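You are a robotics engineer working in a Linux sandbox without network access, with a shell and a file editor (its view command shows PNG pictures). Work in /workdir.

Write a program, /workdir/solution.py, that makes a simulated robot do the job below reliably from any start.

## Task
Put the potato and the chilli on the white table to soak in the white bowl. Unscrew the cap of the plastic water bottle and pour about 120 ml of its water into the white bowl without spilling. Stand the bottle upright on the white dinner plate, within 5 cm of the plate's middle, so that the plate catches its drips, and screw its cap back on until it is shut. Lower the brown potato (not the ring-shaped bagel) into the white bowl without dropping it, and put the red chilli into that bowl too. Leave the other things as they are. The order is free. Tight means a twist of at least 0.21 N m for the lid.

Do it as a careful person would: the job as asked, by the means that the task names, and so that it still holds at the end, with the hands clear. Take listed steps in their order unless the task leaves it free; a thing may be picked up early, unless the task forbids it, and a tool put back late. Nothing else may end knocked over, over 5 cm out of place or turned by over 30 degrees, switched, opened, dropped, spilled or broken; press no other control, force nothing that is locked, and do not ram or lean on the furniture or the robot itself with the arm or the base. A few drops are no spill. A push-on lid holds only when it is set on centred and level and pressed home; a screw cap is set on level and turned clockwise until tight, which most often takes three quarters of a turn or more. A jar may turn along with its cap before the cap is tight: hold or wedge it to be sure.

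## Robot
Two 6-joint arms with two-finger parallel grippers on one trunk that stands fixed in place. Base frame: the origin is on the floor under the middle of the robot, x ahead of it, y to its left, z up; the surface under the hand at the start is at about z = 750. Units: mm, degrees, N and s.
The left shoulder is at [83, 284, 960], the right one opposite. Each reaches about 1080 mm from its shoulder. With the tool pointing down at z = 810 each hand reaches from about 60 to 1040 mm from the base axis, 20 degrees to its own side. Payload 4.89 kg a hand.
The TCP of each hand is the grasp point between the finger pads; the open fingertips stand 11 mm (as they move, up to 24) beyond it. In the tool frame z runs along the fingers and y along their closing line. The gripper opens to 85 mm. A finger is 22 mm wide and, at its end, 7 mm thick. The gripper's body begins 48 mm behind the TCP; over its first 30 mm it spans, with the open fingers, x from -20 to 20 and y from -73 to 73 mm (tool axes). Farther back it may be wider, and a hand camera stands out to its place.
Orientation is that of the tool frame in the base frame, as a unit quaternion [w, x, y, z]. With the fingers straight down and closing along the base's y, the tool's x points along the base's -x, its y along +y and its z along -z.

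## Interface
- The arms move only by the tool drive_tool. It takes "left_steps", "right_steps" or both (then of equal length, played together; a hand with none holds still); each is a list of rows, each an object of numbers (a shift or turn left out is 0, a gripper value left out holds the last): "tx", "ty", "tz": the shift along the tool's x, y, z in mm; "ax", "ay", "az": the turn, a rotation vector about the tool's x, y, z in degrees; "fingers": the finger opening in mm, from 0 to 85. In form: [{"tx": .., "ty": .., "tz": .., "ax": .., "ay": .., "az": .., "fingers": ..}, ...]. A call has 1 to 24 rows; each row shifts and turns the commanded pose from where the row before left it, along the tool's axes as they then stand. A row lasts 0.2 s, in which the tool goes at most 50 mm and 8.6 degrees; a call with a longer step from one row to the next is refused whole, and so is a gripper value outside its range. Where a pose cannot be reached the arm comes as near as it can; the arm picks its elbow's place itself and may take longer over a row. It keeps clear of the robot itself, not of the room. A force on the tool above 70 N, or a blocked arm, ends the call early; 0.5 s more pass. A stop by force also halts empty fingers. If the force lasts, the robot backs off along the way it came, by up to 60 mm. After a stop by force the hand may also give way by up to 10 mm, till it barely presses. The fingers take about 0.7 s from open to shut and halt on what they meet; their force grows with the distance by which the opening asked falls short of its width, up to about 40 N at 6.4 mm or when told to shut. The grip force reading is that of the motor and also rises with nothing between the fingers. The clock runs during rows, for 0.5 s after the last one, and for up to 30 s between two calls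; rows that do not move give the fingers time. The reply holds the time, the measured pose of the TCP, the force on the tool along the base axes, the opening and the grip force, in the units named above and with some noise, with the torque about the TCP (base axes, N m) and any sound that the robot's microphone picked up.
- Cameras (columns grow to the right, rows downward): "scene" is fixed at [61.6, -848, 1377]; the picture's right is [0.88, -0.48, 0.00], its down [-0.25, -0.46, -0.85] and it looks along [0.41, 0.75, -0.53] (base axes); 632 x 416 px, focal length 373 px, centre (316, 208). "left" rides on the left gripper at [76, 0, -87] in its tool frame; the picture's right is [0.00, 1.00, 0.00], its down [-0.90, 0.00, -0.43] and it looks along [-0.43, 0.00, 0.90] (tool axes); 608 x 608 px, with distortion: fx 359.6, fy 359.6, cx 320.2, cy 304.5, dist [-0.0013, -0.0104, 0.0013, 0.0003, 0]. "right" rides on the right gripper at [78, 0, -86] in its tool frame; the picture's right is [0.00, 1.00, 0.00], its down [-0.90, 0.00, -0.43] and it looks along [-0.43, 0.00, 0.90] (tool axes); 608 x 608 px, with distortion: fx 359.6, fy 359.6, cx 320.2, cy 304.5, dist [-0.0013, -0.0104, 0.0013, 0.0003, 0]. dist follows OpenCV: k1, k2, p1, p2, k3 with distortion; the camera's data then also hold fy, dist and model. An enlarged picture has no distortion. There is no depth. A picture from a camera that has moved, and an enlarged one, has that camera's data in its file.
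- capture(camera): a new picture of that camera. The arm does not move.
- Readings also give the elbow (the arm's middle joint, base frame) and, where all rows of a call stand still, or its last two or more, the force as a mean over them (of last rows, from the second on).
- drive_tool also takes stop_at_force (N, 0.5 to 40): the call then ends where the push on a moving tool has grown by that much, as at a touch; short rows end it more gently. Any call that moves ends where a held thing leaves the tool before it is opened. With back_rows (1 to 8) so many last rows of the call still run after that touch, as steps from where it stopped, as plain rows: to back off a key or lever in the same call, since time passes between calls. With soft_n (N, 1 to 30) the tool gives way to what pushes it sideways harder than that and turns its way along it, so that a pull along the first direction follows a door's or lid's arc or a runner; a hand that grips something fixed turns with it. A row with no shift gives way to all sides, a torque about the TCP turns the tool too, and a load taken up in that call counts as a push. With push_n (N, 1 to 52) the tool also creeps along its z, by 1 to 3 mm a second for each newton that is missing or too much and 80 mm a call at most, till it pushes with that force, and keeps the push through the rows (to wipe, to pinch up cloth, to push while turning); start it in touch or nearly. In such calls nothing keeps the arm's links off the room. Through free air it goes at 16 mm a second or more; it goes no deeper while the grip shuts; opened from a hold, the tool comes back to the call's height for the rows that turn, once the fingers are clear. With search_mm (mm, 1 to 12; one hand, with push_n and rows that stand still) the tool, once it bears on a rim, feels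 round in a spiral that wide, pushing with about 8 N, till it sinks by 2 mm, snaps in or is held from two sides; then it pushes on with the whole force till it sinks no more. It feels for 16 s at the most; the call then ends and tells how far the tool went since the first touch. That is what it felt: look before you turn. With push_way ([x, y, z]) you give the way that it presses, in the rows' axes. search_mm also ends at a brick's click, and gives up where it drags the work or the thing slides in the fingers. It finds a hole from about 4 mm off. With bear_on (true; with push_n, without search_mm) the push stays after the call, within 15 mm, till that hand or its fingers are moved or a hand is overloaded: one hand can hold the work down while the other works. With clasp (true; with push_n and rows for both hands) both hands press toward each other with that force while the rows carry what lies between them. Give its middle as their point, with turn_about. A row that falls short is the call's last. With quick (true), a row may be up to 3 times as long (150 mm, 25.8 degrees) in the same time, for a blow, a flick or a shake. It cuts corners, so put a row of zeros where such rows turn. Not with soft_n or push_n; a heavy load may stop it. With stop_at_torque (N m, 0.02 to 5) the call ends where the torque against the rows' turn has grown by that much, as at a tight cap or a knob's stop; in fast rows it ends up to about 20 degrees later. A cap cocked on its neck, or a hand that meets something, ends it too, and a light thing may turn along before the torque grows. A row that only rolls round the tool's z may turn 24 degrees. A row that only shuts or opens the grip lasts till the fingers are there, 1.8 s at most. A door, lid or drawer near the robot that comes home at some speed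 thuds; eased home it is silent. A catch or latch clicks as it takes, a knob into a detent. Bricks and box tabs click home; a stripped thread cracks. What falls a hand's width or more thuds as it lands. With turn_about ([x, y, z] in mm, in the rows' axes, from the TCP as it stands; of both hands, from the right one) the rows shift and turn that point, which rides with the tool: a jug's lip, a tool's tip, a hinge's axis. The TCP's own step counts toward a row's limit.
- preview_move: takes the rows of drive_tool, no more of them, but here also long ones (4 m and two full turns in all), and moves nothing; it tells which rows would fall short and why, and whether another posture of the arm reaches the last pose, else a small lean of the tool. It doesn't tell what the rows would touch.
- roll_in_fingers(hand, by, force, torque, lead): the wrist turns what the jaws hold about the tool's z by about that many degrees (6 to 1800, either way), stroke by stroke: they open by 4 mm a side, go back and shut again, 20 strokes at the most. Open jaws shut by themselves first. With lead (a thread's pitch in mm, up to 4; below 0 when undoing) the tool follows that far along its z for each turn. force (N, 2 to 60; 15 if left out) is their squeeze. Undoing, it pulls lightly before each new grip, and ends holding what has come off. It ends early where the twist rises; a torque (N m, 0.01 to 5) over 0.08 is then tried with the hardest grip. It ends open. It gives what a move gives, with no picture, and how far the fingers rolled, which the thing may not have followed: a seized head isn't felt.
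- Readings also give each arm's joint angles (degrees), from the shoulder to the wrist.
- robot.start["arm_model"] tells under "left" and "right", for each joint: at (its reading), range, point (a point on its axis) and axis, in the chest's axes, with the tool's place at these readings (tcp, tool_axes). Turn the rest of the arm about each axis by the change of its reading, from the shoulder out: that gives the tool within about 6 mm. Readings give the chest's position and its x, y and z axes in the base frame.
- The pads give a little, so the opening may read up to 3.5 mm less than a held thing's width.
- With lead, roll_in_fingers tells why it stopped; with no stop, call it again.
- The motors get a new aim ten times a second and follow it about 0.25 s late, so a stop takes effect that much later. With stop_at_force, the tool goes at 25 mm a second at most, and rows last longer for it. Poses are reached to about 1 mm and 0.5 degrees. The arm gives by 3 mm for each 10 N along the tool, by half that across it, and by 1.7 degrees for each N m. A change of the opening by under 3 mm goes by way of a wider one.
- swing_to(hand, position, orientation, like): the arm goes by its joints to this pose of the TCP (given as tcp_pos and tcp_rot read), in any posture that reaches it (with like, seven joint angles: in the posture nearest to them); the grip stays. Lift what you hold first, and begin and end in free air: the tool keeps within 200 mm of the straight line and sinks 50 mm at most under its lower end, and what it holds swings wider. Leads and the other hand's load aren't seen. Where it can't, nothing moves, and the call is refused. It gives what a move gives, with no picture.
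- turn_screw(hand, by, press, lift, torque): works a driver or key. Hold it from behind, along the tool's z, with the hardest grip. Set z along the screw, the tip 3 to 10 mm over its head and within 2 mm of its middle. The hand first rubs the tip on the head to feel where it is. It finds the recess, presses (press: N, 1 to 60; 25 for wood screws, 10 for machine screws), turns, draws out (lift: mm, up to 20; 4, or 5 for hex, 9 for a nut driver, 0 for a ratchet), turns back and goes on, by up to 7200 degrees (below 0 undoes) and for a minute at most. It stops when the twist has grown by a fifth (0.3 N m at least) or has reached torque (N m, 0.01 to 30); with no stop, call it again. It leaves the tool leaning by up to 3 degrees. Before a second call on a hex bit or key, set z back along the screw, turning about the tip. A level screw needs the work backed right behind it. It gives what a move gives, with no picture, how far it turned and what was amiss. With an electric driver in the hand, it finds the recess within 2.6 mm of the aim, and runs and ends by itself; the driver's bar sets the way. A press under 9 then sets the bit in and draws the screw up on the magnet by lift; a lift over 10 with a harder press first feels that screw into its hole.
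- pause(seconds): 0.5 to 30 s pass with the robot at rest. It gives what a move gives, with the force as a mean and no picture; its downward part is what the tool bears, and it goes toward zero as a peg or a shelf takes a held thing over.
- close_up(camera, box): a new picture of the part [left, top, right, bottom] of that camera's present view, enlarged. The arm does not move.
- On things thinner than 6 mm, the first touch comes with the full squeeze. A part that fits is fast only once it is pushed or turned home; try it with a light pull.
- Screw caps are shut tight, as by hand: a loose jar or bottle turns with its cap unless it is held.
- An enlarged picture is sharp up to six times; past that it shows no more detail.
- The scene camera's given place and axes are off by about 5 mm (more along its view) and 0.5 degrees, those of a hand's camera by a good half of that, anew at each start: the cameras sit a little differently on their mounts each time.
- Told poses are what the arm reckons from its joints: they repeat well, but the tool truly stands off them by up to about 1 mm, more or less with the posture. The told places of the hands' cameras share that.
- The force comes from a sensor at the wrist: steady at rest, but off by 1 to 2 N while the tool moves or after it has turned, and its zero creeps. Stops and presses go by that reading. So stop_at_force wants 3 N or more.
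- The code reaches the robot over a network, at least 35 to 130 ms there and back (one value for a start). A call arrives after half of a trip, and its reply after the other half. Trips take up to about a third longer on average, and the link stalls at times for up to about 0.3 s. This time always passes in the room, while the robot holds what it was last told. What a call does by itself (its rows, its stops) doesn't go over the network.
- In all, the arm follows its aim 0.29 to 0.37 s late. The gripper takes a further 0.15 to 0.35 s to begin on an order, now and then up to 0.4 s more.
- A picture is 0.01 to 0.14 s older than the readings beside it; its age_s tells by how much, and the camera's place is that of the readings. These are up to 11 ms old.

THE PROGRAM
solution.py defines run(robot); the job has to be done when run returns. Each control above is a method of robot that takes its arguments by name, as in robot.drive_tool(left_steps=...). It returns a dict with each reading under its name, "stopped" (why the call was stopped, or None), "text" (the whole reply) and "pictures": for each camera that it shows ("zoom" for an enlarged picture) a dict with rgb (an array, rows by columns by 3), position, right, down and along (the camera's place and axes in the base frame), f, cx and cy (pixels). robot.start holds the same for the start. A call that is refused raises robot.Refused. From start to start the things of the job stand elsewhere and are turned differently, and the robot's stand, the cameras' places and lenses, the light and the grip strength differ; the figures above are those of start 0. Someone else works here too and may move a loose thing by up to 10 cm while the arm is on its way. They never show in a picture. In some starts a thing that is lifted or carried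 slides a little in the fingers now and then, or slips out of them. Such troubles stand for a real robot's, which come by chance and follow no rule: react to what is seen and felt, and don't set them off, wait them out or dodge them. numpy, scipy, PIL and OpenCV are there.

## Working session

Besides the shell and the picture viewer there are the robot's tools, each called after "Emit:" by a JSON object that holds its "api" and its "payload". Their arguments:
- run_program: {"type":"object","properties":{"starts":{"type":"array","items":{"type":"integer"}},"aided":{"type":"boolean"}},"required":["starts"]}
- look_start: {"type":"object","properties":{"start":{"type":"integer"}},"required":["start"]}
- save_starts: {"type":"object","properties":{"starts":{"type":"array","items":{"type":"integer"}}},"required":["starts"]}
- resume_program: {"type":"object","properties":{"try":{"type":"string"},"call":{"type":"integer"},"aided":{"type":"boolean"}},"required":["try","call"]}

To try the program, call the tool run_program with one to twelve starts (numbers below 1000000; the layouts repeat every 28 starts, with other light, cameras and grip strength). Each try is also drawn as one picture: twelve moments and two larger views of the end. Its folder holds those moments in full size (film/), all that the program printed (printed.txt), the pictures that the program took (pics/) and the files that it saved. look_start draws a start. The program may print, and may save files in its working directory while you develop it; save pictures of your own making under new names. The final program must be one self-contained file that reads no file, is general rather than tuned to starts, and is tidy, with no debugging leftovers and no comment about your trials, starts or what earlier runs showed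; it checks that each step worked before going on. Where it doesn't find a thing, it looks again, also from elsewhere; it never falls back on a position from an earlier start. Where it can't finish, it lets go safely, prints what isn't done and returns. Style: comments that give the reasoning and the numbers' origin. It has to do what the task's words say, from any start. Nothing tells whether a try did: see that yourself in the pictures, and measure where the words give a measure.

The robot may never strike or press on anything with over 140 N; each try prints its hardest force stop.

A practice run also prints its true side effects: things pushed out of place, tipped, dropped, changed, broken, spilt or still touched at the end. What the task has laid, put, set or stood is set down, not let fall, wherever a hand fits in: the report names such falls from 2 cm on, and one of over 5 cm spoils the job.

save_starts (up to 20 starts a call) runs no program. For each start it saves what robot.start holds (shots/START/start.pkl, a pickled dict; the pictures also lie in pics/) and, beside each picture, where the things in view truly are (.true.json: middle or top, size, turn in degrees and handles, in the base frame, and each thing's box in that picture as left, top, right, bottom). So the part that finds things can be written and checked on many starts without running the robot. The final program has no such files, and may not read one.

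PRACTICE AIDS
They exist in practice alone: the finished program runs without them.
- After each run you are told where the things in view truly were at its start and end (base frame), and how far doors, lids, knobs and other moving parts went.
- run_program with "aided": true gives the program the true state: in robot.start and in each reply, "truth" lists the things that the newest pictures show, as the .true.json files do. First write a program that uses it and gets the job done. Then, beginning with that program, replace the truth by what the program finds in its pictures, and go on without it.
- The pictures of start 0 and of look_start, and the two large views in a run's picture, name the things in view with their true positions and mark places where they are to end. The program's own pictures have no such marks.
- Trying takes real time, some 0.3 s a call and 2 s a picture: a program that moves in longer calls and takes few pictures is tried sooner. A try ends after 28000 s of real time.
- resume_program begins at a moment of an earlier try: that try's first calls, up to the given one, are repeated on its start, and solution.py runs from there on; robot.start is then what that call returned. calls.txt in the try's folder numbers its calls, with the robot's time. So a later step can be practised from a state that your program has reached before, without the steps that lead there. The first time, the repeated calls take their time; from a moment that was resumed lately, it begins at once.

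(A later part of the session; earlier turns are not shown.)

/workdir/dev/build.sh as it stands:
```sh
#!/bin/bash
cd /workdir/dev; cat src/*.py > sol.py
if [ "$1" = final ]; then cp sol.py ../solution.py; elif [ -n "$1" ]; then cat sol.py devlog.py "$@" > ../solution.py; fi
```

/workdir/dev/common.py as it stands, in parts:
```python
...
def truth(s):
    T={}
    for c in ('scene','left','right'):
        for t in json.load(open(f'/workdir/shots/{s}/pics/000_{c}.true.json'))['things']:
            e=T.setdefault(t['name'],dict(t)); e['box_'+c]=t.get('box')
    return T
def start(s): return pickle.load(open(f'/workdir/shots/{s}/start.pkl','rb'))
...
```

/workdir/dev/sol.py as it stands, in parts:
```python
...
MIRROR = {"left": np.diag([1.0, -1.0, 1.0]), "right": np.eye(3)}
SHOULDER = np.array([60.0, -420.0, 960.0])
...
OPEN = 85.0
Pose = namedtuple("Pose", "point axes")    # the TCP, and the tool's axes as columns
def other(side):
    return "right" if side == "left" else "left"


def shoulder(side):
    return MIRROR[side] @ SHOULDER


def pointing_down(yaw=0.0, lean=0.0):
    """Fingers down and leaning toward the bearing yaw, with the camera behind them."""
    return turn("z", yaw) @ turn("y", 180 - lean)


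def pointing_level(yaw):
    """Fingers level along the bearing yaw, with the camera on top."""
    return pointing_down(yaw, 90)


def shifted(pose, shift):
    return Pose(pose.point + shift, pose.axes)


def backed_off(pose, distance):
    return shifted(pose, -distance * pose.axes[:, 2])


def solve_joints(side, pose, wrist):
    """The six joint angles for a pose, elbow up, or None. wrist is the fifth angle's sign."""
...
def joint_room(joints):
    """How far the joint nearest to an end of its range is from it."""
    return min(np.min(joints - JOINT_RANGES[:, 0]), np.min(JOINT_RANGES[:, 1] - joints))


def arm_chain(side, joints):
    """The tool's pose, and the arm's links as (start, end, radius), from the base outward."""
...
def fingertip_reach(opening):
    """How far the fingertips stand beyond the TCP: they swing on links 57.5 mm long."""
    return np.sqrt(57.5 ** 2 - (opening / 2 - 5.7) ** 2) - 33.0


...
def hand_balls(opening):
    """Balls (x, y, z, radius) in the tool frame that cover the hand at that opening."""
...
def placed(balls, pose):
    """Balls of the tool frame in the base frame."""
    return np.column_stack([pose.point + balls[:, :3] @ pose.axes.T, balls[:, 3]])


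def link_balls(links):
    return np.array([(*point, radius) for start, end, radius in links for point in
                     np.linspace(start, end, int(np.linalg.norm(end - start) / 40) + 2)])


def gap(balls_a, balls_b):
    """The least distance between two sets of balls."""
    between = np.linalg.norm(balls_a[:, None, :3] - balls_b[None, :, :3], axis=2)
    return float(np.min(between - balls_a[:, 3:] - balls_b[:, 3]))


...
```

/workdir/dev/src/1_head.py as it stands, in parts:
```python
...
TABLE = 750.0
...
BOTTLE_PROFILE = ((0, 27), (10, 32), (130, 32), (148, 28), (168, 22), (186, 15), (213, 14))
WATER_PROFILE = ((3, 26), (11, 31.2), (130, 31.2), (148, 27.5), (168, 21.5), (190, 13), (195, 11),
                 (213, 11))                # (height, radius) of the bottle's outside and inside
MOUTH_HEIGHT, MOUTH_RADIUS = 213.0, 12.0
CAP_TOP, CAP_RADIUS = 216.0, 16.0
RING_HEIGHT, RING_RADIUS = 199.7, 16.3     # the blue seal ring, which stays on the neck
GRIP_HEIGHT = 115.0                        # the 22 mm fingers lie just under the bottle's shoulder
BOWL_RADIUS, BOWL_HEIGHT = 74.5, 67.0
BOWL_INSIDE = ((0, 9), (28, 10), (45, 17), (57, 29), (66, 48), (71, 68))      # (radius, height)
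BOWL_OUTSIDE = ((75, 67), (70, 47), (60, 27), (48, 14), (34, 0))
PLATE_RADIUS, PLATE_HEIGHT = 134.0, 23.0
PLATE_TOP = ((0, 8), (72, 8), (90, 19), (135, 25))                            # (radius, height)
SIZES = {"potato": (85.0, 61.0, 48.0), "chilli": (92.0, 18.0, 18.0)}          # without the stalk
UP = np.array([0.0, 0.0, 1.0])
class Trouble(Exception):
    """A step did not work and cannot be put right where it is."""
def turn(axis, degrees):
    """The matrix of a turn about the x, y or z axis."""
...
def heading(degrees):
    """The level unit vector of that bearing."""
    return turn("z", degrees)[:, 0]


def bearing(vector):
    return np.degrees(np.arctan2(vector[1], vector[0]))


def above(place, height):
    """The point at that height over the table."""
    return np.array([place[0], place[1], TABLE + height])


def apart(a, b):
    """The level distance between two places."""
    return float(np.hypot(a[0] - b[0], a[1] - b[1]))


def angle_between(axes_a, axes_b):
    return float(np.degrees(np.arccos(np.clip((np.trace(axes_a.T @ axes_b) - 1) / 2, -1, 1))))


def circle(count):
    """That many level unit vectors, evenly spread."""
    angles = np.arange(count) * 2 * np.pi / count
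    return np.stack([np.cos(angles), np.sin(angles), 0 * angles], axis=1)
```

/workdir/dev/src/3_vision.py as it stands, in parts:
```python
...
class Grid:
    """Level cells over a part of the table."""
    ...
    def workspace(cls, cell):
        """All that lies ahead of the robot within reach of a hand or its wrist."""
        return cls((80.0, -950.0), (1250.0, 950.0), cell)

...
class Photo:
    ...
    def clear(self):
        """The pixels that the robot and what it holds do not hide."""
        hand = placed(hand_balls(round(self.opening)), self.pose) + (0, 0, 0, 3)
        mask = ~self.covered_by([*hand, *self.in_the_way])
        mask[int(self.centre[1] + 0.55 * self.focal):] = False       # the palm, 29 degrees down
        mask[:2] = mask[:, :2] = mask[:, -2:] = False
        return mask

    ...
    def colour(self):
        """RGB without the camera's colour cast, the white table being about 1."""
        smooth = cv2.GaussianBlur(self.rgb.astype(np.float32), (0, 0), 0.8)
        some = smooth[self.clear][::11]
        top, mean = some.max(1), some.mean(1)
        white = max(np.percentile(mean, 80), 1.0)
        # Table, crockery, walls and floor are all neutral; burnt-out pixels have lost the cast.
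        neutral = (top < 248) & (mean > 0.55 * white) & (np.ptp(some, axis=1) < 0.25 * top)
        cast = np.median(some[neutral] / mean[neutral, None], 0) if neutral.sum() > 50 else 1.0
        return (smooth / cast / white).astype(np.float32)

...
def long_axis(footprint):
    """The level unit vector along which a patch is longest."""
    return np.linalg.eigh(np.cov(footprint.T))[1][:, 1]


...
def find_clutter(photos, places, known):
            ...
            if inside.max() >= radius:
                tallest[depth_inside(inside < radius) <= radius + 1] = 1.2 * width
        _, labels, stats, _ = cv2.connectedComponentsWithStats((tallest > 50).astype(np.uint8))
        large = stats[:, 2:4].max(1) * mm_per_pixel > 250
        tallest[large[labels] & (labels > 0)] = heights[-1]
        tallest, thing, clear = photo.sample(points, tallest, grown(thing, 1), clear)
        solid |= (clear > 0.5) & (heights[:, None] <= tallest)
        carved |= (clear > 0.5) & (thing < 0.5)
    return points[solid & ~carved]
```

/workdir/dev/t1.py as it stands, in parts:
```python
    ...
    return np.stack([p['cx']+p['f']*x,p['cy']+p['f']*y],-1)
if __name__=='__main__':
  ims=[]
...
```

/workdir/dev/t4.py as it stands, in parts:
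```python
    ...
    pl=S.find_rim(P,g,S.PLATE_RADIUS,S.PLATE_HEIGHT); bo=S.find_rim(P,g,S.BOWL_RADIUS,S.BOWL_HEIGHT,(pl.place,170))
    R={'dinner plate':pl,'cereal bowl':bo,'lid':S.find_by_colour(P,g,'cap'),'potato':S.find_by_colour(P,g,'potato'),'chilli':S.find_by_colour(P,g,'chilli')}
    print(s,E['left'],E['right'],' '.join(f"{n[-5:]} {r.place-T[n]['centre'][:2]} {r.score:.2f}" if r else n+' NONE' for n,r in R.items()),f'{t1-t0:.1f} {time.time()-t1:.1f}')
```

View /workdir/view/s.png

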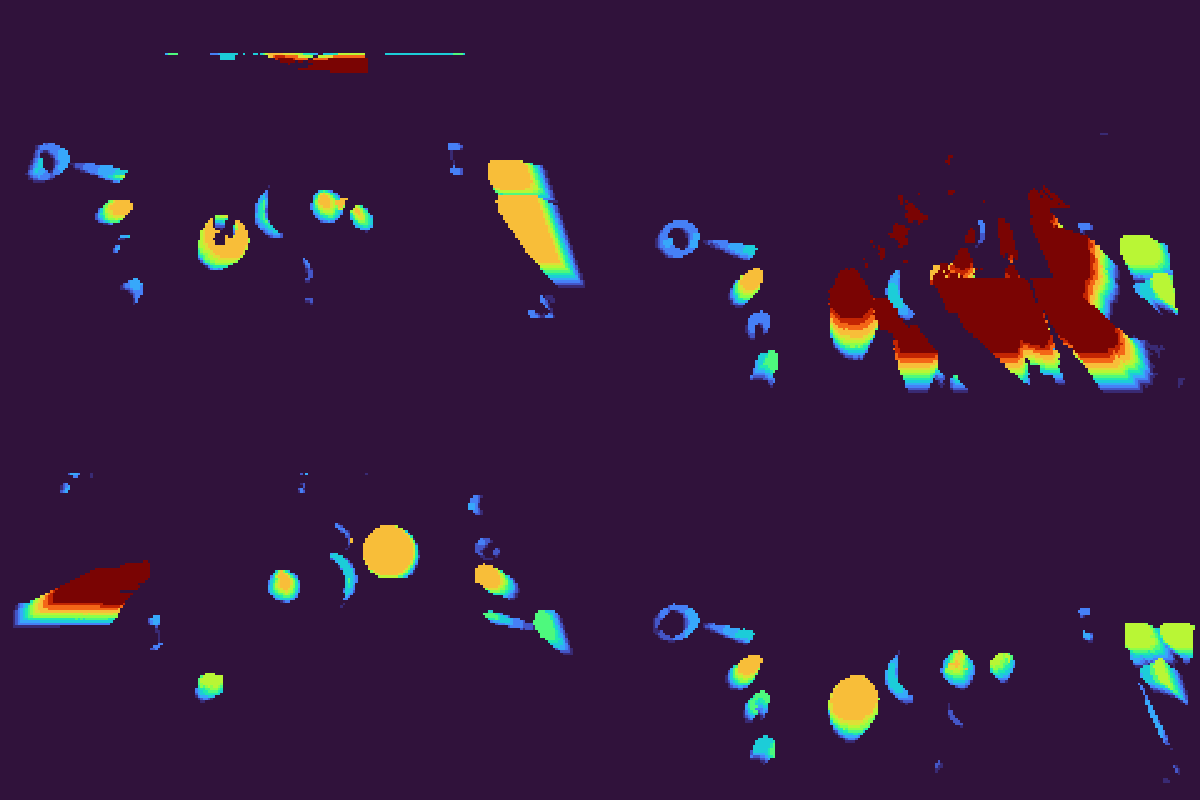

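```bash
cd /workdir/dev; python3 - <<'E'
s=open('src/3_vision.py').read()
s=s.replace('''        return (smooth / cast / white).astype(np.float32)''','''        return (np.minimum(smooth / cast, 255 / np.max(cast)) / white).astype(np.float32)''')
s=s.replace('''    return points[solid & ~carved]
''','''    solid &= ~carved
    solid[heights > 85] &= solid[heights < 40].any(0)                # what is tall stands on something
    return points[solid]
''')
open('src/3_vision.py','w').write(s)
s=open('src/1_head.py').read()
s=s.replace("199.7, 16.3","201.3, 15.7")
open('src/1_head.py','w').write(s)
E
cat > src/4_table.py <<'E'
# ---------------------------------------------------------------------------------------------
# What is known of the table, and how much room it leaves
# ---------------------------------------------------------------------------------------------
def revolved(profile, spacing):
    """Points on the surface that a (radius, height) profile sweeps round the upright."""
    rings = [point for start, end in zip(profile, profile[1:])
             for point in np.linspace(start, end, int(apart(start, end) / spacing) + 2)]
    return np.concatenate([radius * circle(int(2 * np.pi * radius / spacing) + 1) + height * UP
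                           for radius, height in rings])


SHAPES = {"bowl": revolved(BOWL_INSIDE + BOWL_OUTSIDE, 4), "plate": revolved(PLATE_TOP, 10),
          "bottle": revolved([(radius, height) for height, radius in BOTTLE_PROFILE]
                             + [(CAP_RADIUS, CAP_TOP), (0, CAP_TOP)], 8)}
# The beam that the arms are bolted to and the pole between them, as the cameras show them.
STAND = np.array([(x, y, 800) for x in range(-60, 200, 20) for y in range(-560, 561, 20)]
                 + [(50, y, z) for y in (-30, 0, 30) for z in range(800, 1600, 20)], float)


def bottle_balls(foot, axis=UP):
    heights = np.array([24, 50, 75, 100, 125, 150, 170, 188, 204])
    return np.column_stack([foot + heights[:, None] * axis,
                            np.interp(heights, *np.transpose(BOTTLE_PROFILE)) + 2])


HELD_BOTTLE = bottle_balls(np.array([-GRIP_HEIGHT, 0, 0]), np.array([1.0, 0, 0]))   # tool frame


def vegetable_balls(name, footprint, floor=0.0):
    """Balls of the thing's thickness that fill its footprint."""
    radius = SIZES[name][2] / 2
    middle, along = footprint.mean(0), long_axis(footprint)
    across = np.array([-along[1], along[0]])
    lengthwise, crosswise = (footprint - middle) @ along, (footprint - middle) @ across
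    balls = []
    for at in np.linspace(lengthwise.min() + radius, lengthwise.max() - radius, 9):
        cut = crosswise[np.argsort(abs(lengthwise - at))[:max(len(footprint) // 20, 4)]]
        centre, spare = (cut.min() + cut.max()) / 2, np.ptp(cut) / 2 - radius
        for aside in ((centre - spare, centre + spare) if name == "potato" else (centre,)):
            balls.append((*above(middle + at * along + aside * across, floor + radius), radius))
    return np.array(balls)


def bowl_overlap(balls, bowl):
    """How far each ball must rise to come clear of the inside of the bowl (below 0: may sink)."""
    radii = np.arange(0.0, BOWL_RADIUS + 1)
    heights = TABLE + np.interp(radii, *np.transpose(BOWL_INSIDE))
    out = np.linalg.norm(balls[:, :2] - bowl, axis=1)
    chord = balls[:, 3:] ** 2 - (out[:, None] - radii) ** 2
    return np.where(chord > 0, heights + np.sqrt(abs(chord)), -np.inf).max(1) - balls[:, 2]


def heap_overlap(balls, heap):
    """How far the balls must rise to come clear of a heap of balls under them."""
    level = np.linalg.norm(balls[:, None, :2] - heap[:, :2], axis=2)
    chord = (balls[:, 3:] + heap[:, 3]) ** 2 - level ** 2
    return np.max(np.where(chord > 0, heap[:, 2] + np.sqrt(abs(chord)) - balls[:, 2:3], -np.inf))


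def water_volume(level, tilt=0.0, aside=0.0):
    """The ml in the bottle under a level surface.

    The surface passes the bottle's axis at that height, or that far aside of it on the low side.
    """
    heights = np.arange(WATER_PROFILE[0][0], MOUTH_HEIGHT, 0.25)
    radii = np.interp(heights, *np.transpose(WATER_PROFILE))
    fill = np.clip(((level - heights) / np.tan(np.radians(max(tilt, 0.1))) - aside) / radii, -1, 1)
    return 0.25e-3 * np.sum(radii ** 2 * (np.arccos(-fill) + fill * np.sqrt(1 - fill ** 2)))


def tilt_that_keeps(volume):
    """The tilt at which just that much water stays under the lip."""
    tilts = np.arange(100.0, 30.0, -1.0)
    return float(np.interp(volume, [water_volume(MOUTH_HEIGHT, tilt, WATER_PROFILE[-1][1])
                                    for tilt in tilts], tilts))


class Table:
    """Where the things were last seen."""

    def __init__(self):
        self.places = {}                   # by name; a thing in a hand has none
        self.balls = {}                    # the shapes of the potato and the chilli
        self.clutter = np.zeros((0, 3))
        self.cells = np.zeros((0, 2))      # places that are on the table top
        self.trees = {}

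    def put(self, name, place, balls=None):
        self.places[name] = np.array(place[:2], float)
        if balls is not None:
            self.balls[name] = balls
        self.trees.clear()

    def remove(self, name):
        self.places.pop(name, None)
        self.balls.pop(name, None)
        self.trees.clear()

    def set_clutter(self, points):
        self.clutter = points
        self.trees.clear()

    def floor(self, place):
        """The height of what a thing at that place stands on."""
        for name, radius, profile in (("bowl", BOWL_RADIUS, BOWL_INSIDE),
                                      ("plate", PLATE_RADIUS, PLATE_TOP)):
            if name in self.places and apart(place, self.places[name]) < 0.85 * radius:
                return float(np.interp(apart(place, self.places[name]), *np.transpose(profile)))
        return 0.0

    def in_bowl(self, name):
        return name in self.places and apart(self.places[name], self.places["bowl"]) < 60

    def known_balls(self):
        """Balls round the things that are not clutter, with a margin for their shadows."""
        balls = [ball + (0, 0, 0, 7) for shape in self.balls.values() for ball in shape]
        if "bottle" in self.places:
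            place = self.places["bottle"]
            balls += list(bottle_balls(above(place, self.floor(place))) + (0, 0, 0, 9))
        return balls

    def room(self, balls, without=()):
        """The least distance of the balls from the things on the table and the robot's stand."""
        if without not in self.trees:
            points = [STAND, self.clutter]
            points += [SHAPES[name] + above(place, self.floor(place) if name == "bottle" else 0)
                       for name, place in self.places.items()
                       if name in SHAPES and name not in without]
            self.trees[without] = cKDTree(np.concatenate(points))
        # Nothing farther off than 150 mm matters, and the search is much quicker for it.
        distances, _ = self.trees[without].query(balls[:, :3], distance_upper_bound=150)
        return min([np.min(np.minimum(distances, 150) - balls[:, 3])]
                   + [gap(balls, shape) for name, shape in self.balls.items() if name not in without])


E
cat > src/5_arm.py <<'E'
# ---------------------------------------------------------------------------------------------
# Moving
# ---------------------------------------------------------------------------------------------
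Posture = namedtuple("Posture", "pose joints")
NOTHING = np.zeros((0, 4))


def posture(side, pose, wrist):
    """The pose with its joint angles, if it is clear of their ends and of the wrist's singularity."""
    joints = solve_joints(side, pose, wrist)
    if joints is None or joint_room(joints) < 6 or abs(joints[4]) < 14:
        return None
    return Posture(pose, joints)


def wrist_of(joints):
    return 1 if joints[4] > 0 else -1


def between(a, b, share):
    """The pose that share of the straight way from a to b."""
    twist = Rotation.from_matrix(a.axes.T @ b.axes).as_rotvec()
    return Pose(a.point + share * (b.point - a.point),
                a.axes @ Rotation.from_rotvec(share * twist).as_matrix())


def paced(poses, step, spin):
    """The way through the poses, cut into rows of at most step mm and spin degrees."""
    efforts = [max(np.linalg.norm(b.point - a.point) / step, angle_between(a.axes, b.axes) / spin, 1e-6)
               for a, b in zip(poses, poses[1:])]
    marks = np.concatenate([[0], np.cumsum(efforts)])
    # Half a row at each end eases the start and the stop.
    shares = np.array([0.5] + [1.0] * int(marks[-1]) + [0.5])
    places = np.interp(np.cumsum(shares) / shares.sum() * marks[-1], marks, np.arange(len(poses)))
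    legs = np.minimum(places.astype(int), len(poses) - 2)
    return [between(poses[leg], poses[leg + 1], place - leg) for leg, place in zip(legs, places)]


def rows_through(poses):
    """drive_tool's rows from the first pose through the others."""
    return [dict(zip(("tx", "ty", "tz", "ax", "ay", "az"), map(float, [
        *(b.point - a.point) @ a.axes,
        *Rotation.from_matrix(a.axes.T @ b.axes).as_rotvec(degrees=True)])))
        for a, b in zip(poses, poses[1:])]


class Link:
    """The robot, and its latest readings."""

    def __init__(self, robot):
        self.robot, self.readings = robot, dict(robot.start)

    def call(self, control, **arguments):
        try:
            reply = getattr(self.robot, control)(**arguments)
        except self.robot.Refused as refusal:
            raise Trouble(f"{control} was refused: {refusal}") from refusal
        self.readings.update(reply)
        return reply


class Arm:
    """One arm with its hand and camera."""

    def __init__(self, link, side):
        self.link, self.side = link, side
        self.aim = self.pose               # rows go on from the commanded pose, not the measured one
        self.holds, self.load = None, NOTHING          # a name, and its balls in the tool frame
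        self.mount_error = np.zeros(3)

    def reading(self, name):
        return self.link.readings[f"{self.side}_{name}"]

    @property
    def pose(self):
        w, x, y, z = self.reading("tcp_rot")
        return Pose(np.array(self.reading("tcp_pos"), float), Rotation.from_quat([x, y, z, w]).as_matrix())

    @property
    def joints(self):
        return np.delete(self.reading("joint angles"), 2)            # the third is always 0

    @property
    def width(self):
        return float(np.clip(self.reading("grip_width"), 0, OPEN + 1))

    def resync(self):
        """After a call that chose its own end, go on from where the tool is."""
        self.aim = self.pose

    def follow(self, poses, step=45.0, spin=8.0, fingers=None, **options):
        """Move through the poses; returns why the robot stopped early, or None."""
        way = paced([self.aim, *poses], step, spin)
        for first in range(0, len(way), 24):
            part = way[first:first + 24]
            rows = rows_through([self.aim, *part])
            if fingers is not None and not first:
                rows[0]["fingers"] = float(fingers)
            stopped = self.link.call("drive_tool", **{f"{self.side}_steps": rows}, **options)["stopped"]
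            self.aim = part[-1]
            if stopped or "push_n" in options or np.linalg.norm(self.pose.point - self.aim.point) > 6:
                self.resync()
            if stopped:
                return stopped
        return None

    def shift(self, by, **options):
        return self.follow([shifted(self.aim, by)], **options)

    def swing(self, goal):
        x, y, z, w = Rotation.from_matrix(goal.pose.axes).as_quat().tolist()
        reply = self.link.call("swing_to", hand=self.side, position=goal.pose.point.tolist(),
                               orientation=[w, x, y, z], like=np.insert(goal.joints, 2, 0).tolist())
        self.aim = self.pose if reply["stopped"] else goal.pose
        return reply["stopped"]

    def grip(self, opening):
        """Shut or open the fingers to that opening; returns the opening that they reach."""
        self.link.call("drive_tool", **{f"{self.side}_steps": [{"fingers": float(min(opening, OPEN))}, {}]})
        return self.width

    def take(self, name, balls):
        self.holds, self.load = name, balls

    def let_go(self, opening=OPEN):
        self.grip(opening)
        self.take(None, NOTHING)


E
cat > src/6_plan.py <<'E'
# ---------------------------------------------------------------------------------------------
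# Planning: every choice of a grip or a way is the cheapest one that the arm reaches with room
# ---------------------------------------------------------------------------------------------
CARRY_HEIGHT = GRIP_HEIGHT + 115.0         # the bottle's foot passes 30 mm over the tallest dish
STAND_OFF = 85.0                           # from here the holder's camera sees the whole bottle
CAP_GRIP = CAP_TOP + 10.0                  # the TCP's height with the fingertips at the cap's lower edge
CAP_HOVER = 85.0                           # from here the neck is seen past a held cap
CAP_WIND = 150.0                           # the last joint's angle before screwing: 315 degrees to go
VEGETABLE_HOVER = 130.0
# The stream leaves the lip slowly and lands a little ahead of it, near the bowl's middle.
LIP_SHORT_OF_MIDDLE = 20.0

Choice = namedtuple("Choice", "cost postures detail", defaults=(None,))
Pour = namedtuple("Pour", "yaw way height")            # way: +1 tips the bottle to the tool's y


def cheapest(choices, key=lambda choice: choice.cost):
    return min(choices, key=key, default=None)


def travel_cost(joints_a, joints_b):
    return 0.15 * np.abs(joints_a - joints_b).max() + 25 * (wrist_of(joints_a) != wrist_of(joints_b))


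def pour_pose(pour, bowl, tilt, mouth):
    """The holder's pose with the bottle tipped that far and its lip over the bowl."""
    level = pointing_level(pour.yaw)
    axes = level @ turn("z", pour.way * tilt)
    lip = above(bowl, pour.height) - LIP_SHORT_OF_MIDDLE * pour.way * level[:, 1]
    return Pose(lip - axes @ (mouth + (0, pour.way * MOUTH_RADIUS, 0)), axes)


def pour_lead_in(pour, bowl, tilt, mouth):
    """From upright at carrying height to that tilt. The hand tips first and sinks after, since
    the lower finger's knuckle swings over the bowl's rim on the way."""
    end = pour_pose(pour, bowl, tilt, mouth)
    rise = TABLE + CARRY_HEIGHT - end.point[2]
    return [Pose(end.point + left * rise * UP, pointing_level(pour.yaw) @ turn("z", pour.way * share * tilt))
            for share, left in ((0, 1), (0.3, 1), (0.6, 0.7), (0.85, 0.35), (1, 0))]


class Planner:
    def __init__(self, table):
        self.table = table

    @staticmethod
    def body(side, joints, opening=OPEN, load=NOTHING):
        """Balls over an arm, its hand and its load, and how near these come to the arm's root."""
        pose, links = arm_chain(side, joints)
        hand = np.concatenate([hand_balls(round(opening)), load])
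        root, forearm = link_balls(links[:3]), link_balls(links[3:5])
        outer = np.concatenate([placed(hand, pose), link_balls(links[5:])])
        folded = min(gap(outer, root), gap(placed(hand[hand[:, 2] > -150], pose), forearm))
        return np.concatenate([outer, forearm, root[root[:, 2] > SHOULDER[2] + 1]]), folded

    def room(self, side, postures, opening=OPEN, load=NOTHING, without=(), others=None):
        """The least room that the arm has in any of these postures."""
        least = np.inf
        for each in postures:
            balls, folded = self.body(side, each.joints, opening, load)
            large = balls[balls[:, 3] > 40]                          # fingers and loads may touch the table
            least = min(least, folded + 10, self.table.room(balls, without),
                        np.min(large[:, 2] - large[:, 3]) - TABLE,
                        np.inf if others is None else gap(balls, others) - 15)
        return least

    def rate(self, side, poses, wrist, need, detail=None, **surroundings):
        """A Choice for going through these poses, or None without that much room."""
        postures = []
        for pose in poses:
            postures.append(posture(side, pose, wrist))
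            if postures[-1] is None:
                return None
        room = self.room(side, postures, **surroundings)
        if room < need:
            return None
        strain = max(max(30 - joint_room(p.joints), 0) + max(40 - abs(p.joints[4]), 0) for p in postures)
        return Choice(2 * max(need + 20 - room, 0) + strain, postures, detail)

    def bottle_grips(self, side):
        """Ways to come at the standing bottle from the side: high behind it, behind it, at it."""
        place = self.table.places["bottle"]
        for yaw, wrist in itertools.product(range(-180, 180, 10), (-1, 1)):
            at = Pose(above(place, self.table.floor(place) + GRIP_HEIGHT), pointing_level(yaw))
            lift = (CARRY_HEIGHT - GRIP_HEIGHT) * UP
            behind = backed_off(at, STAND_OFF)
            choice = self.rate(side, [shifted(behind, lift), behind, backed_off(at, STAND_OFF / 2), at,
                                      shifted(at, lift)], wrist, 10, without=("bottle",))
            if choice:
                yield choice

    def bottle_stands(self, side, place):
        """Ways to stand the held bottle at a place: over it, and down."""
        for yaw, wrist in itertools.product(range(-180, 180, 10), (-1, 1)):
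            poses = [Pose(above(place, height), pointing_level(yaw))
                     for height in (CARRY_HEIGHT, self.table.floor(place) + GRIP_HEIGHT)]
            choice = self.rate(side, poses + [backed_off(pose, STAND_OFF) for pose in poses[::-1]],
                               wrist, 10, without=("bottle",))
            if choice:
                yield choice

    def plate_stands(self, side):
        """As bottle_stands, on the plate: off its middle only as far as the reach demands."""
        plate = self.table.places["plate"]
        inward = heading(bearing(shoulder(side)[:2] - plate))[:2]
        for off in (0, 15, 28):
            for choice in self.bottle_stands(side, plate + off * inward):
                yield choice._replace(cost=choice.cost + 0.8 * off)

    @staticmethod
    def cap_posture(side, point, roll):
        """The capper straight down at that point, with its last joint at that angle, counted
        anticlockwise from above."""
        for yaw in (0, 90):
            joints = solve_joints(side, Pose(point, pointing_down(yaw)), 1)
            if joints is not None:
                return posture(side, Pose(point, pointing_down(
                    yaw + roll + MIRROR[side][1, 1] * joints[5])), 1)
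        return None

    def with_capper(self, side, stands):
        """Those of the stands at which the other hand can also work on the cap."""
        for stand in stands:
            down = stand.postures[1]
            cap = down.pose.point + (CAP_GRIP - GRIP_HEIGHT) * UP
            postures = [self.cap_posture(other(side), cap + rise * UP, roll) for rise, roll in
                        ((CAP_HOVER, CAP_WIND), (0, 160), (0, 80), (0, 0), (0, -80), (0, -160))]
            if any(each is None for each in postures):
                continue
            room = self.room(other(side), postures, 50, without=("bottle",),
                             others=self.body(side, down.joints, 63)[0])
            if room > 10:
                stretch = max(35 - postures[0].joints[2], 0)
                yield stand._replace(cost=stand.cost + max(35 - room, 0) + stretch)

    def cap_stands(self, side, fallback):
        """Stands for the work on the cap: on the plate, or else on the table near fallback."""
        stands = list(self.with_capper(side, self.plate_stands(side)))
        cells = self.table.cells
        spots = sorted(cells[(np.round(cells / 8) % 10 == 0).all(1)], key=lambda c: apart(c, fallback))
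        for spot in [fallback, *spots[:40]]:
            if stands:
                break
            well_on_table = np.sum(np.linalg.norm(cells - spot, axis=1) < 48) > 0.95 * np.pi * 6 ** 2
            free = self.table.room(bottle_balls(above(spot, 0)), ("bottle",))
            if spot is fallback and free > 5 or well_on_table and free > 25:
                stands = [stand._replace(cost=stand.cost + 40 + 0.1 * apart(spot, fallback))
                          for stand in self.with_capper(side, self.bottle_stands(side, spot))]
        return stands

    def rate_pour(self, side, pour, wrist, mouth, need=12):
        bowl = self.table.places["bowl"]
        poses = pour_lead_in(pour, bowl, 72, mouth) + [pour_pose(pour, bowl, 92, mouth)]
        return self.rate(side, poses, wrist, need, pour, opening=63, load=HELD_BOTTLE, without=("bottle",))

    def pours(self, side, mouth):
        """Ways to pour, each with the lip as low as the hand's room allows."""
        for yaw, way, wrist in itertools.product(range(-180, 180, 15), (-1, 1), (-1, 1)):
            for over_rim in (50, 60, 75, 90):
                choice = self.rate_pour(side, Pour(yaw, way, BOWL_HEIGHT + over_rim), wrist, mouth)
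                if choice:
                    yield choice._replace(cost=0.5 * choice.cost + over_rim - 50)
                    break

    def holder_plan(self, side):
        """The cheapest grip on the bottle for that hand, with all that follows counted in."""
        stands = self.cap_stands(side, self.table.places["bottle"])
        pours = list(self.pours(side, np.array([MOUTH_HEIGHT - GRIP_HEIGHT, 0, 0])))
        if not (stands and pours and any(self.plate_stands(side))):
            return None
        stands = [stand._replace(cost=stand.cost + self.onward(stand, pours)) for stand in stands]
        return cheapest(grip._replace(cost=grip.cost + self.onward(grip, stands))
                        for grip in self.bottle_grips(side))

    @staticmethod
    def onward(choice, following):
        return min(each.cost + travel_cost(choice.postures[0].joints, each.postures[0].joints)
                   for each in following)

    def vegetable_grips(self, side, name):
        """Ways to take a lying thing across its length: over it, and at it.

        The hand leans only as far as its reach or the neighbours demand.
        """
        balls = self.table.balls[name]
        radius, floor = balls[0, 3], balls[0, 2] - balls[0, 3]
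        if name == "potato":
            spots, width, openings = [(balls[:, :3].mean(0), balls[-2:].sum(0) - balls[:2].sum(0), 0)], 60, (OPEN, 74)
        else:                                                        # it is bent: take its way at the spot
            spots = [(balls[k, :3], balls[k + 1] - balls[k - 1], 6 * abs(k - 4)) for k in range(2, 7)]
            width, openings = 15, (40, 28)
        shut = hand_balls(width)
        candidates = []
        for (spot, along, cost), half, skew, lean, bank in itertools.product(
                spots, (0, 180), (0, -15, 15), (0, -10, 10, -20, 20, -30, 30, -40, 40), (0, -10, 10, -20, 20)):
            axes = pointing_down(bearing(along) + half + skew, lean) @ turn("x", bank)
            # The pads meet the thing at its middle, 15 mm from their ends if the table allows.
            at = Pose(spot - (fingertip_reach(width) - min(15, radius - 2)) * axes[:, 2], axes)
            tips = placed(shut, at)
            at = shifted(at, max(floor + 2 - np.min(tips[:, 2] - tips[:, 3]), 0) * UP)
            if posture(side, at, 1):
                candidates.append((cost + 0.7 * abs(skew) + 0.6 * abs(lean) + 1.2 * abs(bank), at))
        best = np.inf
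        for cost, at in sorted(candidates, key=lambda candidate: candidate[0]):
            if cost > best + 15:
                break
            for opening, tight in zip(openings, (0, 14)):
                choice = self.rate(side, [backed_off(at, VEGETABLE_HOVER), backed_off(at, 35), at], 1, -6,
                                   opening, opening=opening, without=(name,))
                if choice:
                    best = min(best, choice.cost + cost + tight)
                    yield choice._replace(cost=choice.cost + cost + tight)

    def bowl_drops(self, side, name, load, width, axes_at_grip):
        """Ways to lay the held thing into the bowl, as deep as it goes: over it, and in it.

        The chilli is laid aside of the middle, and the potato beside it as far as there is space.
        """
        bowl = self.table.places["bowl"]
        heap = [self.table.balls[each] for each in self.table.balls if self.table.in_bowl(each)]
        hand = hand_balls(round(min(width + 10, OPEN))) + (0, 0, 0, 3)
        upright = Rotation.align_vectors([-UP], [axes_at_grip[:, 2]])[0].as_rotvec()
        shares = (0, 0.35, 0.7, 1) if np.linalg.norm(upright) > 0.05 else (0,)
        middle = load[:, :3].mean(0)
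        for yaw, share in itertools.product(range(-180, 180, 20), shares):
            axes = turn("z", yaw) @ Rotation.from_rotvec(share * upright).as_matrix() @ axes_at_grip
            if not posture(side, Pose(above(bowl, 40), axes), 1):
                continue
            ahead, aside = heading(bearing(axes[:, 0])), heading(bearing(axes[:, 1]))
            options = []
            for forth, off in itertools.product((-10, 0, 10), (-24, -16, -8, 0, 8, 16, 24)):
                pose = Pose(above(bowl, 0) + forth * ahead + off * aside - axes @ middle, axes)
                thing, fingers = placed(load, pose), placed(hand, pose)
                rest = max([bowl_overlap(thing, bowl).max()] + [heap_overlap(thing, h) for h in heap])
                stop = max([rest, bowl_overlap(fingers, bowl).max()] + [heap_overlap(fingers, h) for h in heap])
                cost = stop + 2 * (stop - rest) - (0.6 * abs(off) if name == "chilli" and not heap else 0)
                options.append((cost, shifted(pose, stop * UP)))
            cost, pose = min(options, key=lambda option: option[0])
            choice = self.rate(side, [shifted(pose, VEGETABLE_HOVER * UP), pose], 1, 5,
                               opening=width + 10, without=("bowl", "chilli", "potato"))
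            if choice:
                yield choice._replace(cost=choice.cost + 3 * cost)

    def viewpoints(self, side, place, radius, opening, load, others):
        """Postures from which the hand's camera sees a circle round that place, past the other arm."""
        rim = above(place, 30) + radius * circle(12)
        for yaw, lean, distance in itertools.product(range(-150, 181, 30), (-10, 10, 25), (400, 520, 640)):
            axes = pointing_down(yaw, lean)
            # 10 degrees ahead of the tool's z is the middle of the view that the fingers leave free.
            camera = above(place, 30) - distance * pointing_down(yaw, lean + 10)[:, 2]
            choice = self.rate(side, [Pose(camera - axes @ (77, 0, -87), axes)], 1, 30,
                               opening=opening, load=load, others=others)
            if choice:
                rays = (rim - camera) / np.linalg.norm(rim - camera, axis=1, keepdims=True)
                misses = np.linalg.norm(np.cross(rays[:, None], others[:, :3] - camera), axis=2)
                hidden = (misses < others[:, 3] + 5).any(1).mean()
                yield choice._replace(cost=choice.cost + 80 * hidden + 0.03 * distance + 0.2 * lean)

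    def route(self, side, start, goal, opening, load, others):
        """Postures from start to goal, in three legs (up, across, down), or None.

        Across, the joints turn evenly: that keeps a level hand level and a bottle upright.
        """
        swings = wrist_of(start.joints) != wrist_of(goal.joints)
        surroundings = dict(opening=opening, load=load, others=others)
        need = min(25.0, self.room(side, [start, goal], **surroundings) - 3)
        # swing_to may sink by 50 mm and takes its own way, so it is made well over all things.
        lowest = 300 if "bottle" not in self.table.places else 400
        for height in ((lowest, 480, 560) if swings else (0, 230, 300, 380, 480)):
            up, down = self.rise(side, start, height), self.rise(side, goal, height)
            if up is None or down is None:
                continue
            count = int(np.abs(up[-1].joints - down[-1].joints).max() / 4) + 2
            across = [Posture(arm_chain(side, joints)[0], joints)
                      for joints in np.linspace(up[-1].joints, down[-1].joints, count)[1:-1]]
            if self.room(side, up + across + down, **surroundings) >= need:
                return up, across, down[::-1]
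        return None

    @staticmethod
    def rise(side, start, height):
        """Postures straight up to that height, drawing in where the arm would be stretched out."""
        postures = [start]
        inward = heading(bearing(shoulder(side) - start.pose.point))
        while postures[-1].pose.point[2] < TABLE + height - 1:
            last = postures[-1]
            lift = min(40.0, TABLE + height - last.pose.point[2]) * UP
            steps = (posture(side, shifted(last.pose, lift + draw * inward), wrist_of(start.joints))
                     for draw in (0, 15, 30, 50))
            postures.append(next((step for step in steps if step), None))
            if postures[-1] is None:
                return None
        return postures


E
cat > t6.py <<'E'
from common import *
import sol as S,time,sys
# clutter in the table's frame (layout 14), moved with the plug
def world(s):
    T=truth(s); t=S.Table()
    plug={0:(646,388),1:(496,338),4:(696,288),17:(796,338),22:(746,388),24:(746,388)}.get(s) or T['wide usb plug']['centre'][:2]
    sg=-1 if s==9 else 1
    M=lambda x,y:np.array(plug)+sg*(np.array([x,y])-[746,388])
    C=[]
    for (x,y),r,h in (((910,143),55,60),((880,-60),18,35),((915,-70),18,35),((950,-60),18,35),((990,-30),18,35),((1019,-192),88,85),((900,-490),42,85),((990,-420),38,60),((1110,-400),45,110),((800,-520),20,35),((780,-580),14,25),((770,-690),55,30),((900,800),110,85),((1060,800),110,240)):
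        C.append(S.revolved(((0,h),(r,h),(r,0)),8)+S.above(M(x,y),0))
    t.set_clutter(np.concatenate(C))
    g=S.Grid.workspace(8.0).places.reshape(-1,2); a,b=np.sort([M(430,-800),M(1210,1200)],0); t.cells=g[((g>a)&(g<b)).all(1)]
    for n,m in (('bowl','cereal bowl'),('plate','dinner plate'),('bottle','lid')): t.put(n,T[m]['centre'])
    u,v=np.meshgrid(np.arange(-50,50),np.arange(-35,35)); 
    for n,mask in (('potato',(u/42.5)**2+(v/30.5)**2<1),('chilli',(abs(u)<45)&(abs(v-u*u/130+8)<8))):
        f=np.c_[u[mask],v[mask]]@S.turn('z',T[n]['yaw'])[:2,:2].T+T[n]['centre'][:2]
        t.put(n,f.mean(0),S.vegetable_balls(n,f))
    return t
if __name__=='__main__':
  for s in range(int(sys.argv[1]),28,2):
    t=world(s); P=S.Planner(t); t0=time.time(); o=f'{s:2d}'
    for side in S.SIDES:
        c=P.holder_plan(side)
        if c:
            st=S.cheapest(P.cap_stands(side,t.places['bottle'])); po=S.cheapest(P.pours(side,np.array([98,0,0.])))
            o+=f" | {side[0]} {c.cost:3.0f} grip {S.bearing(c.postures[0].pose.axes[:,2]):4.0f} q6 {c.postures[3].joints[4]:4.0f} st {S.apart(st.postures[0].pose.point,t.places['plate']):3.0f} {st.cost:2.0f} h {po.detail.height:.0f}"
        else: o+=f' | {side[0]} none {len(list(P.bottle_grips(side)))} {len(list(P.plate_stands(side)))}'
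    t1=time.time()
    for n in ('chilli','potato'):
        cs=[(c,side) for side in S.SIDES for c in P.vegetable_grips(side,n)]
        if not cs: o+=' | none'; continue
        c,side=min(cs,key=lambda x:x[0].cost); o+=f" | {side[0]} {c.cost:.0f} tilt {np.degrees(np.arccos(-c.postures[0].pose.axes[2,2])):.0f}"
    print(o,f'| {t1-t0:.0f}s {time.time()-t1:.0f}s',flush=True)
E
./build.sh; export OMP_NUM_THREADS=1 OPENBLAS_NUM_THREADS=1; (python3 t6.py 0 > /tmp/a & python3 t6.py 1 > /tmp/b; wait); sort -n /tmp/a /tmp/b
```

```text
 0 | l none 0 0 | r none 0 0 | l 41 tilt 30 | l 0 tilt 0 | 12s 2s
 1 | l none 0 0 | r none 0 0 | l 6 tilt 10 | l 0 tilt 0 | 19s 2s
 2 | l none 0 0 | r none 0 0 | l 0 tilt 0 | l 6 tilt 10 | 7s 3s
 3 | l none 0 0 | r none 0 0 | l 0 tilt 0 | l 0 tilt 0 | 10s 2s
 4 | l none 0 0 | r none 0 0 | r 45 tilt 22 | l 0 tilt 0 | 8s 10s
 5 | l none 0 0 | r none 0 0 | l 0 tilt 0 | l 0 tilt 0 | 11s 3s
 6 | l none 0 0 | r none 0 0 | l 24 tilt 30 | l 0 tilt 0 | 11s 2s
 7 | l none 0 0 | r none 0 0 | r 6 tilt 10 | l 0 tilt 0 | 9s 3s
 8 | l none 0 0 | r none 0 0 | r 24 tilt 20 | r 0 tilt 0 | 10s 3s
 9 | l none 0 0 | r none 0 0 | l 0 tilt 0 | r 0 tilt 0 | 11s 2s
10 | l none 0 0 | r none 0 0 | l 0 tilt 0 | l 24 tilt 20 | 10s 2s
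11 | l none 0 0 | r none 0 0 | l 24 tilt 40 | l 0 tilt 0 | 10s 1s
12 | l none 0 0 | r none 0 0 | l 12 tilt 10 | l 0 tilt 0 | 9s 2s
13 | l none 0 0 | r none 0 0 | l 6 tilt 10 | l 0 tilt 0 | 12s 3s
14 | l none 0 0 | r none 0 0 | l 27 tilt 22 | l 0 tilt 0 | 9s 2s
15 | l none 0 0 | r none 0 0 | r 19 tilt 30 | l 0 tilt 0 | 11s 2s
16 | l none 0 0 | r none 0 0 | l 0 tilt 0 | l 2 tilt 0 | 9s 1s
17 | l none 0 0 | r none 0 0 | l 0 tilt 0 | l 30 tilt 31 | 8s 2s
18 | l none 0 0 | r none 0 0 | l 0 tilt 0 | l 0 tilt 0 | 7s 2s
19 | l none 0 0 | r none 0 0 | l 12 tilt 0 | l 0 tilt 0 | 7s 5s
20 | l none 0 0 | r none 0 0 | l 28 tilt 30 | l 0 tilt 0 | 7s 4s
21 | l none 0 0 | r none 0 0 | l 0 tilt 0 | l 0 tilt 0 | 7s 2s
22 | l none 0 0 | r none 0 0 | l 12 tilt 10 | l 0 tilt 0 | 6s 4s
23 | l none 0 0 | r none 0 0 | l 0 tilt 0 | l 0 tilt 0 | 5s 2s
24 | l none 0 0 | r none 0 0 | l 0 tilt 0 | l 0 tilt 0 | 5s 2s
25 | l none 0 0 | r none 0 0 | r 0 tilt 0 | l 0 tilt 0 | 6s 2s
26 | l none 0 0 | r none 0 0 | l 0 tilt 0 | l 0 tilt 0 | 7s 1s
27 | l none 0 0 | r none 0 0 | l 9 tilt 10 | l 0 tilt 0 | 6s 2s
```

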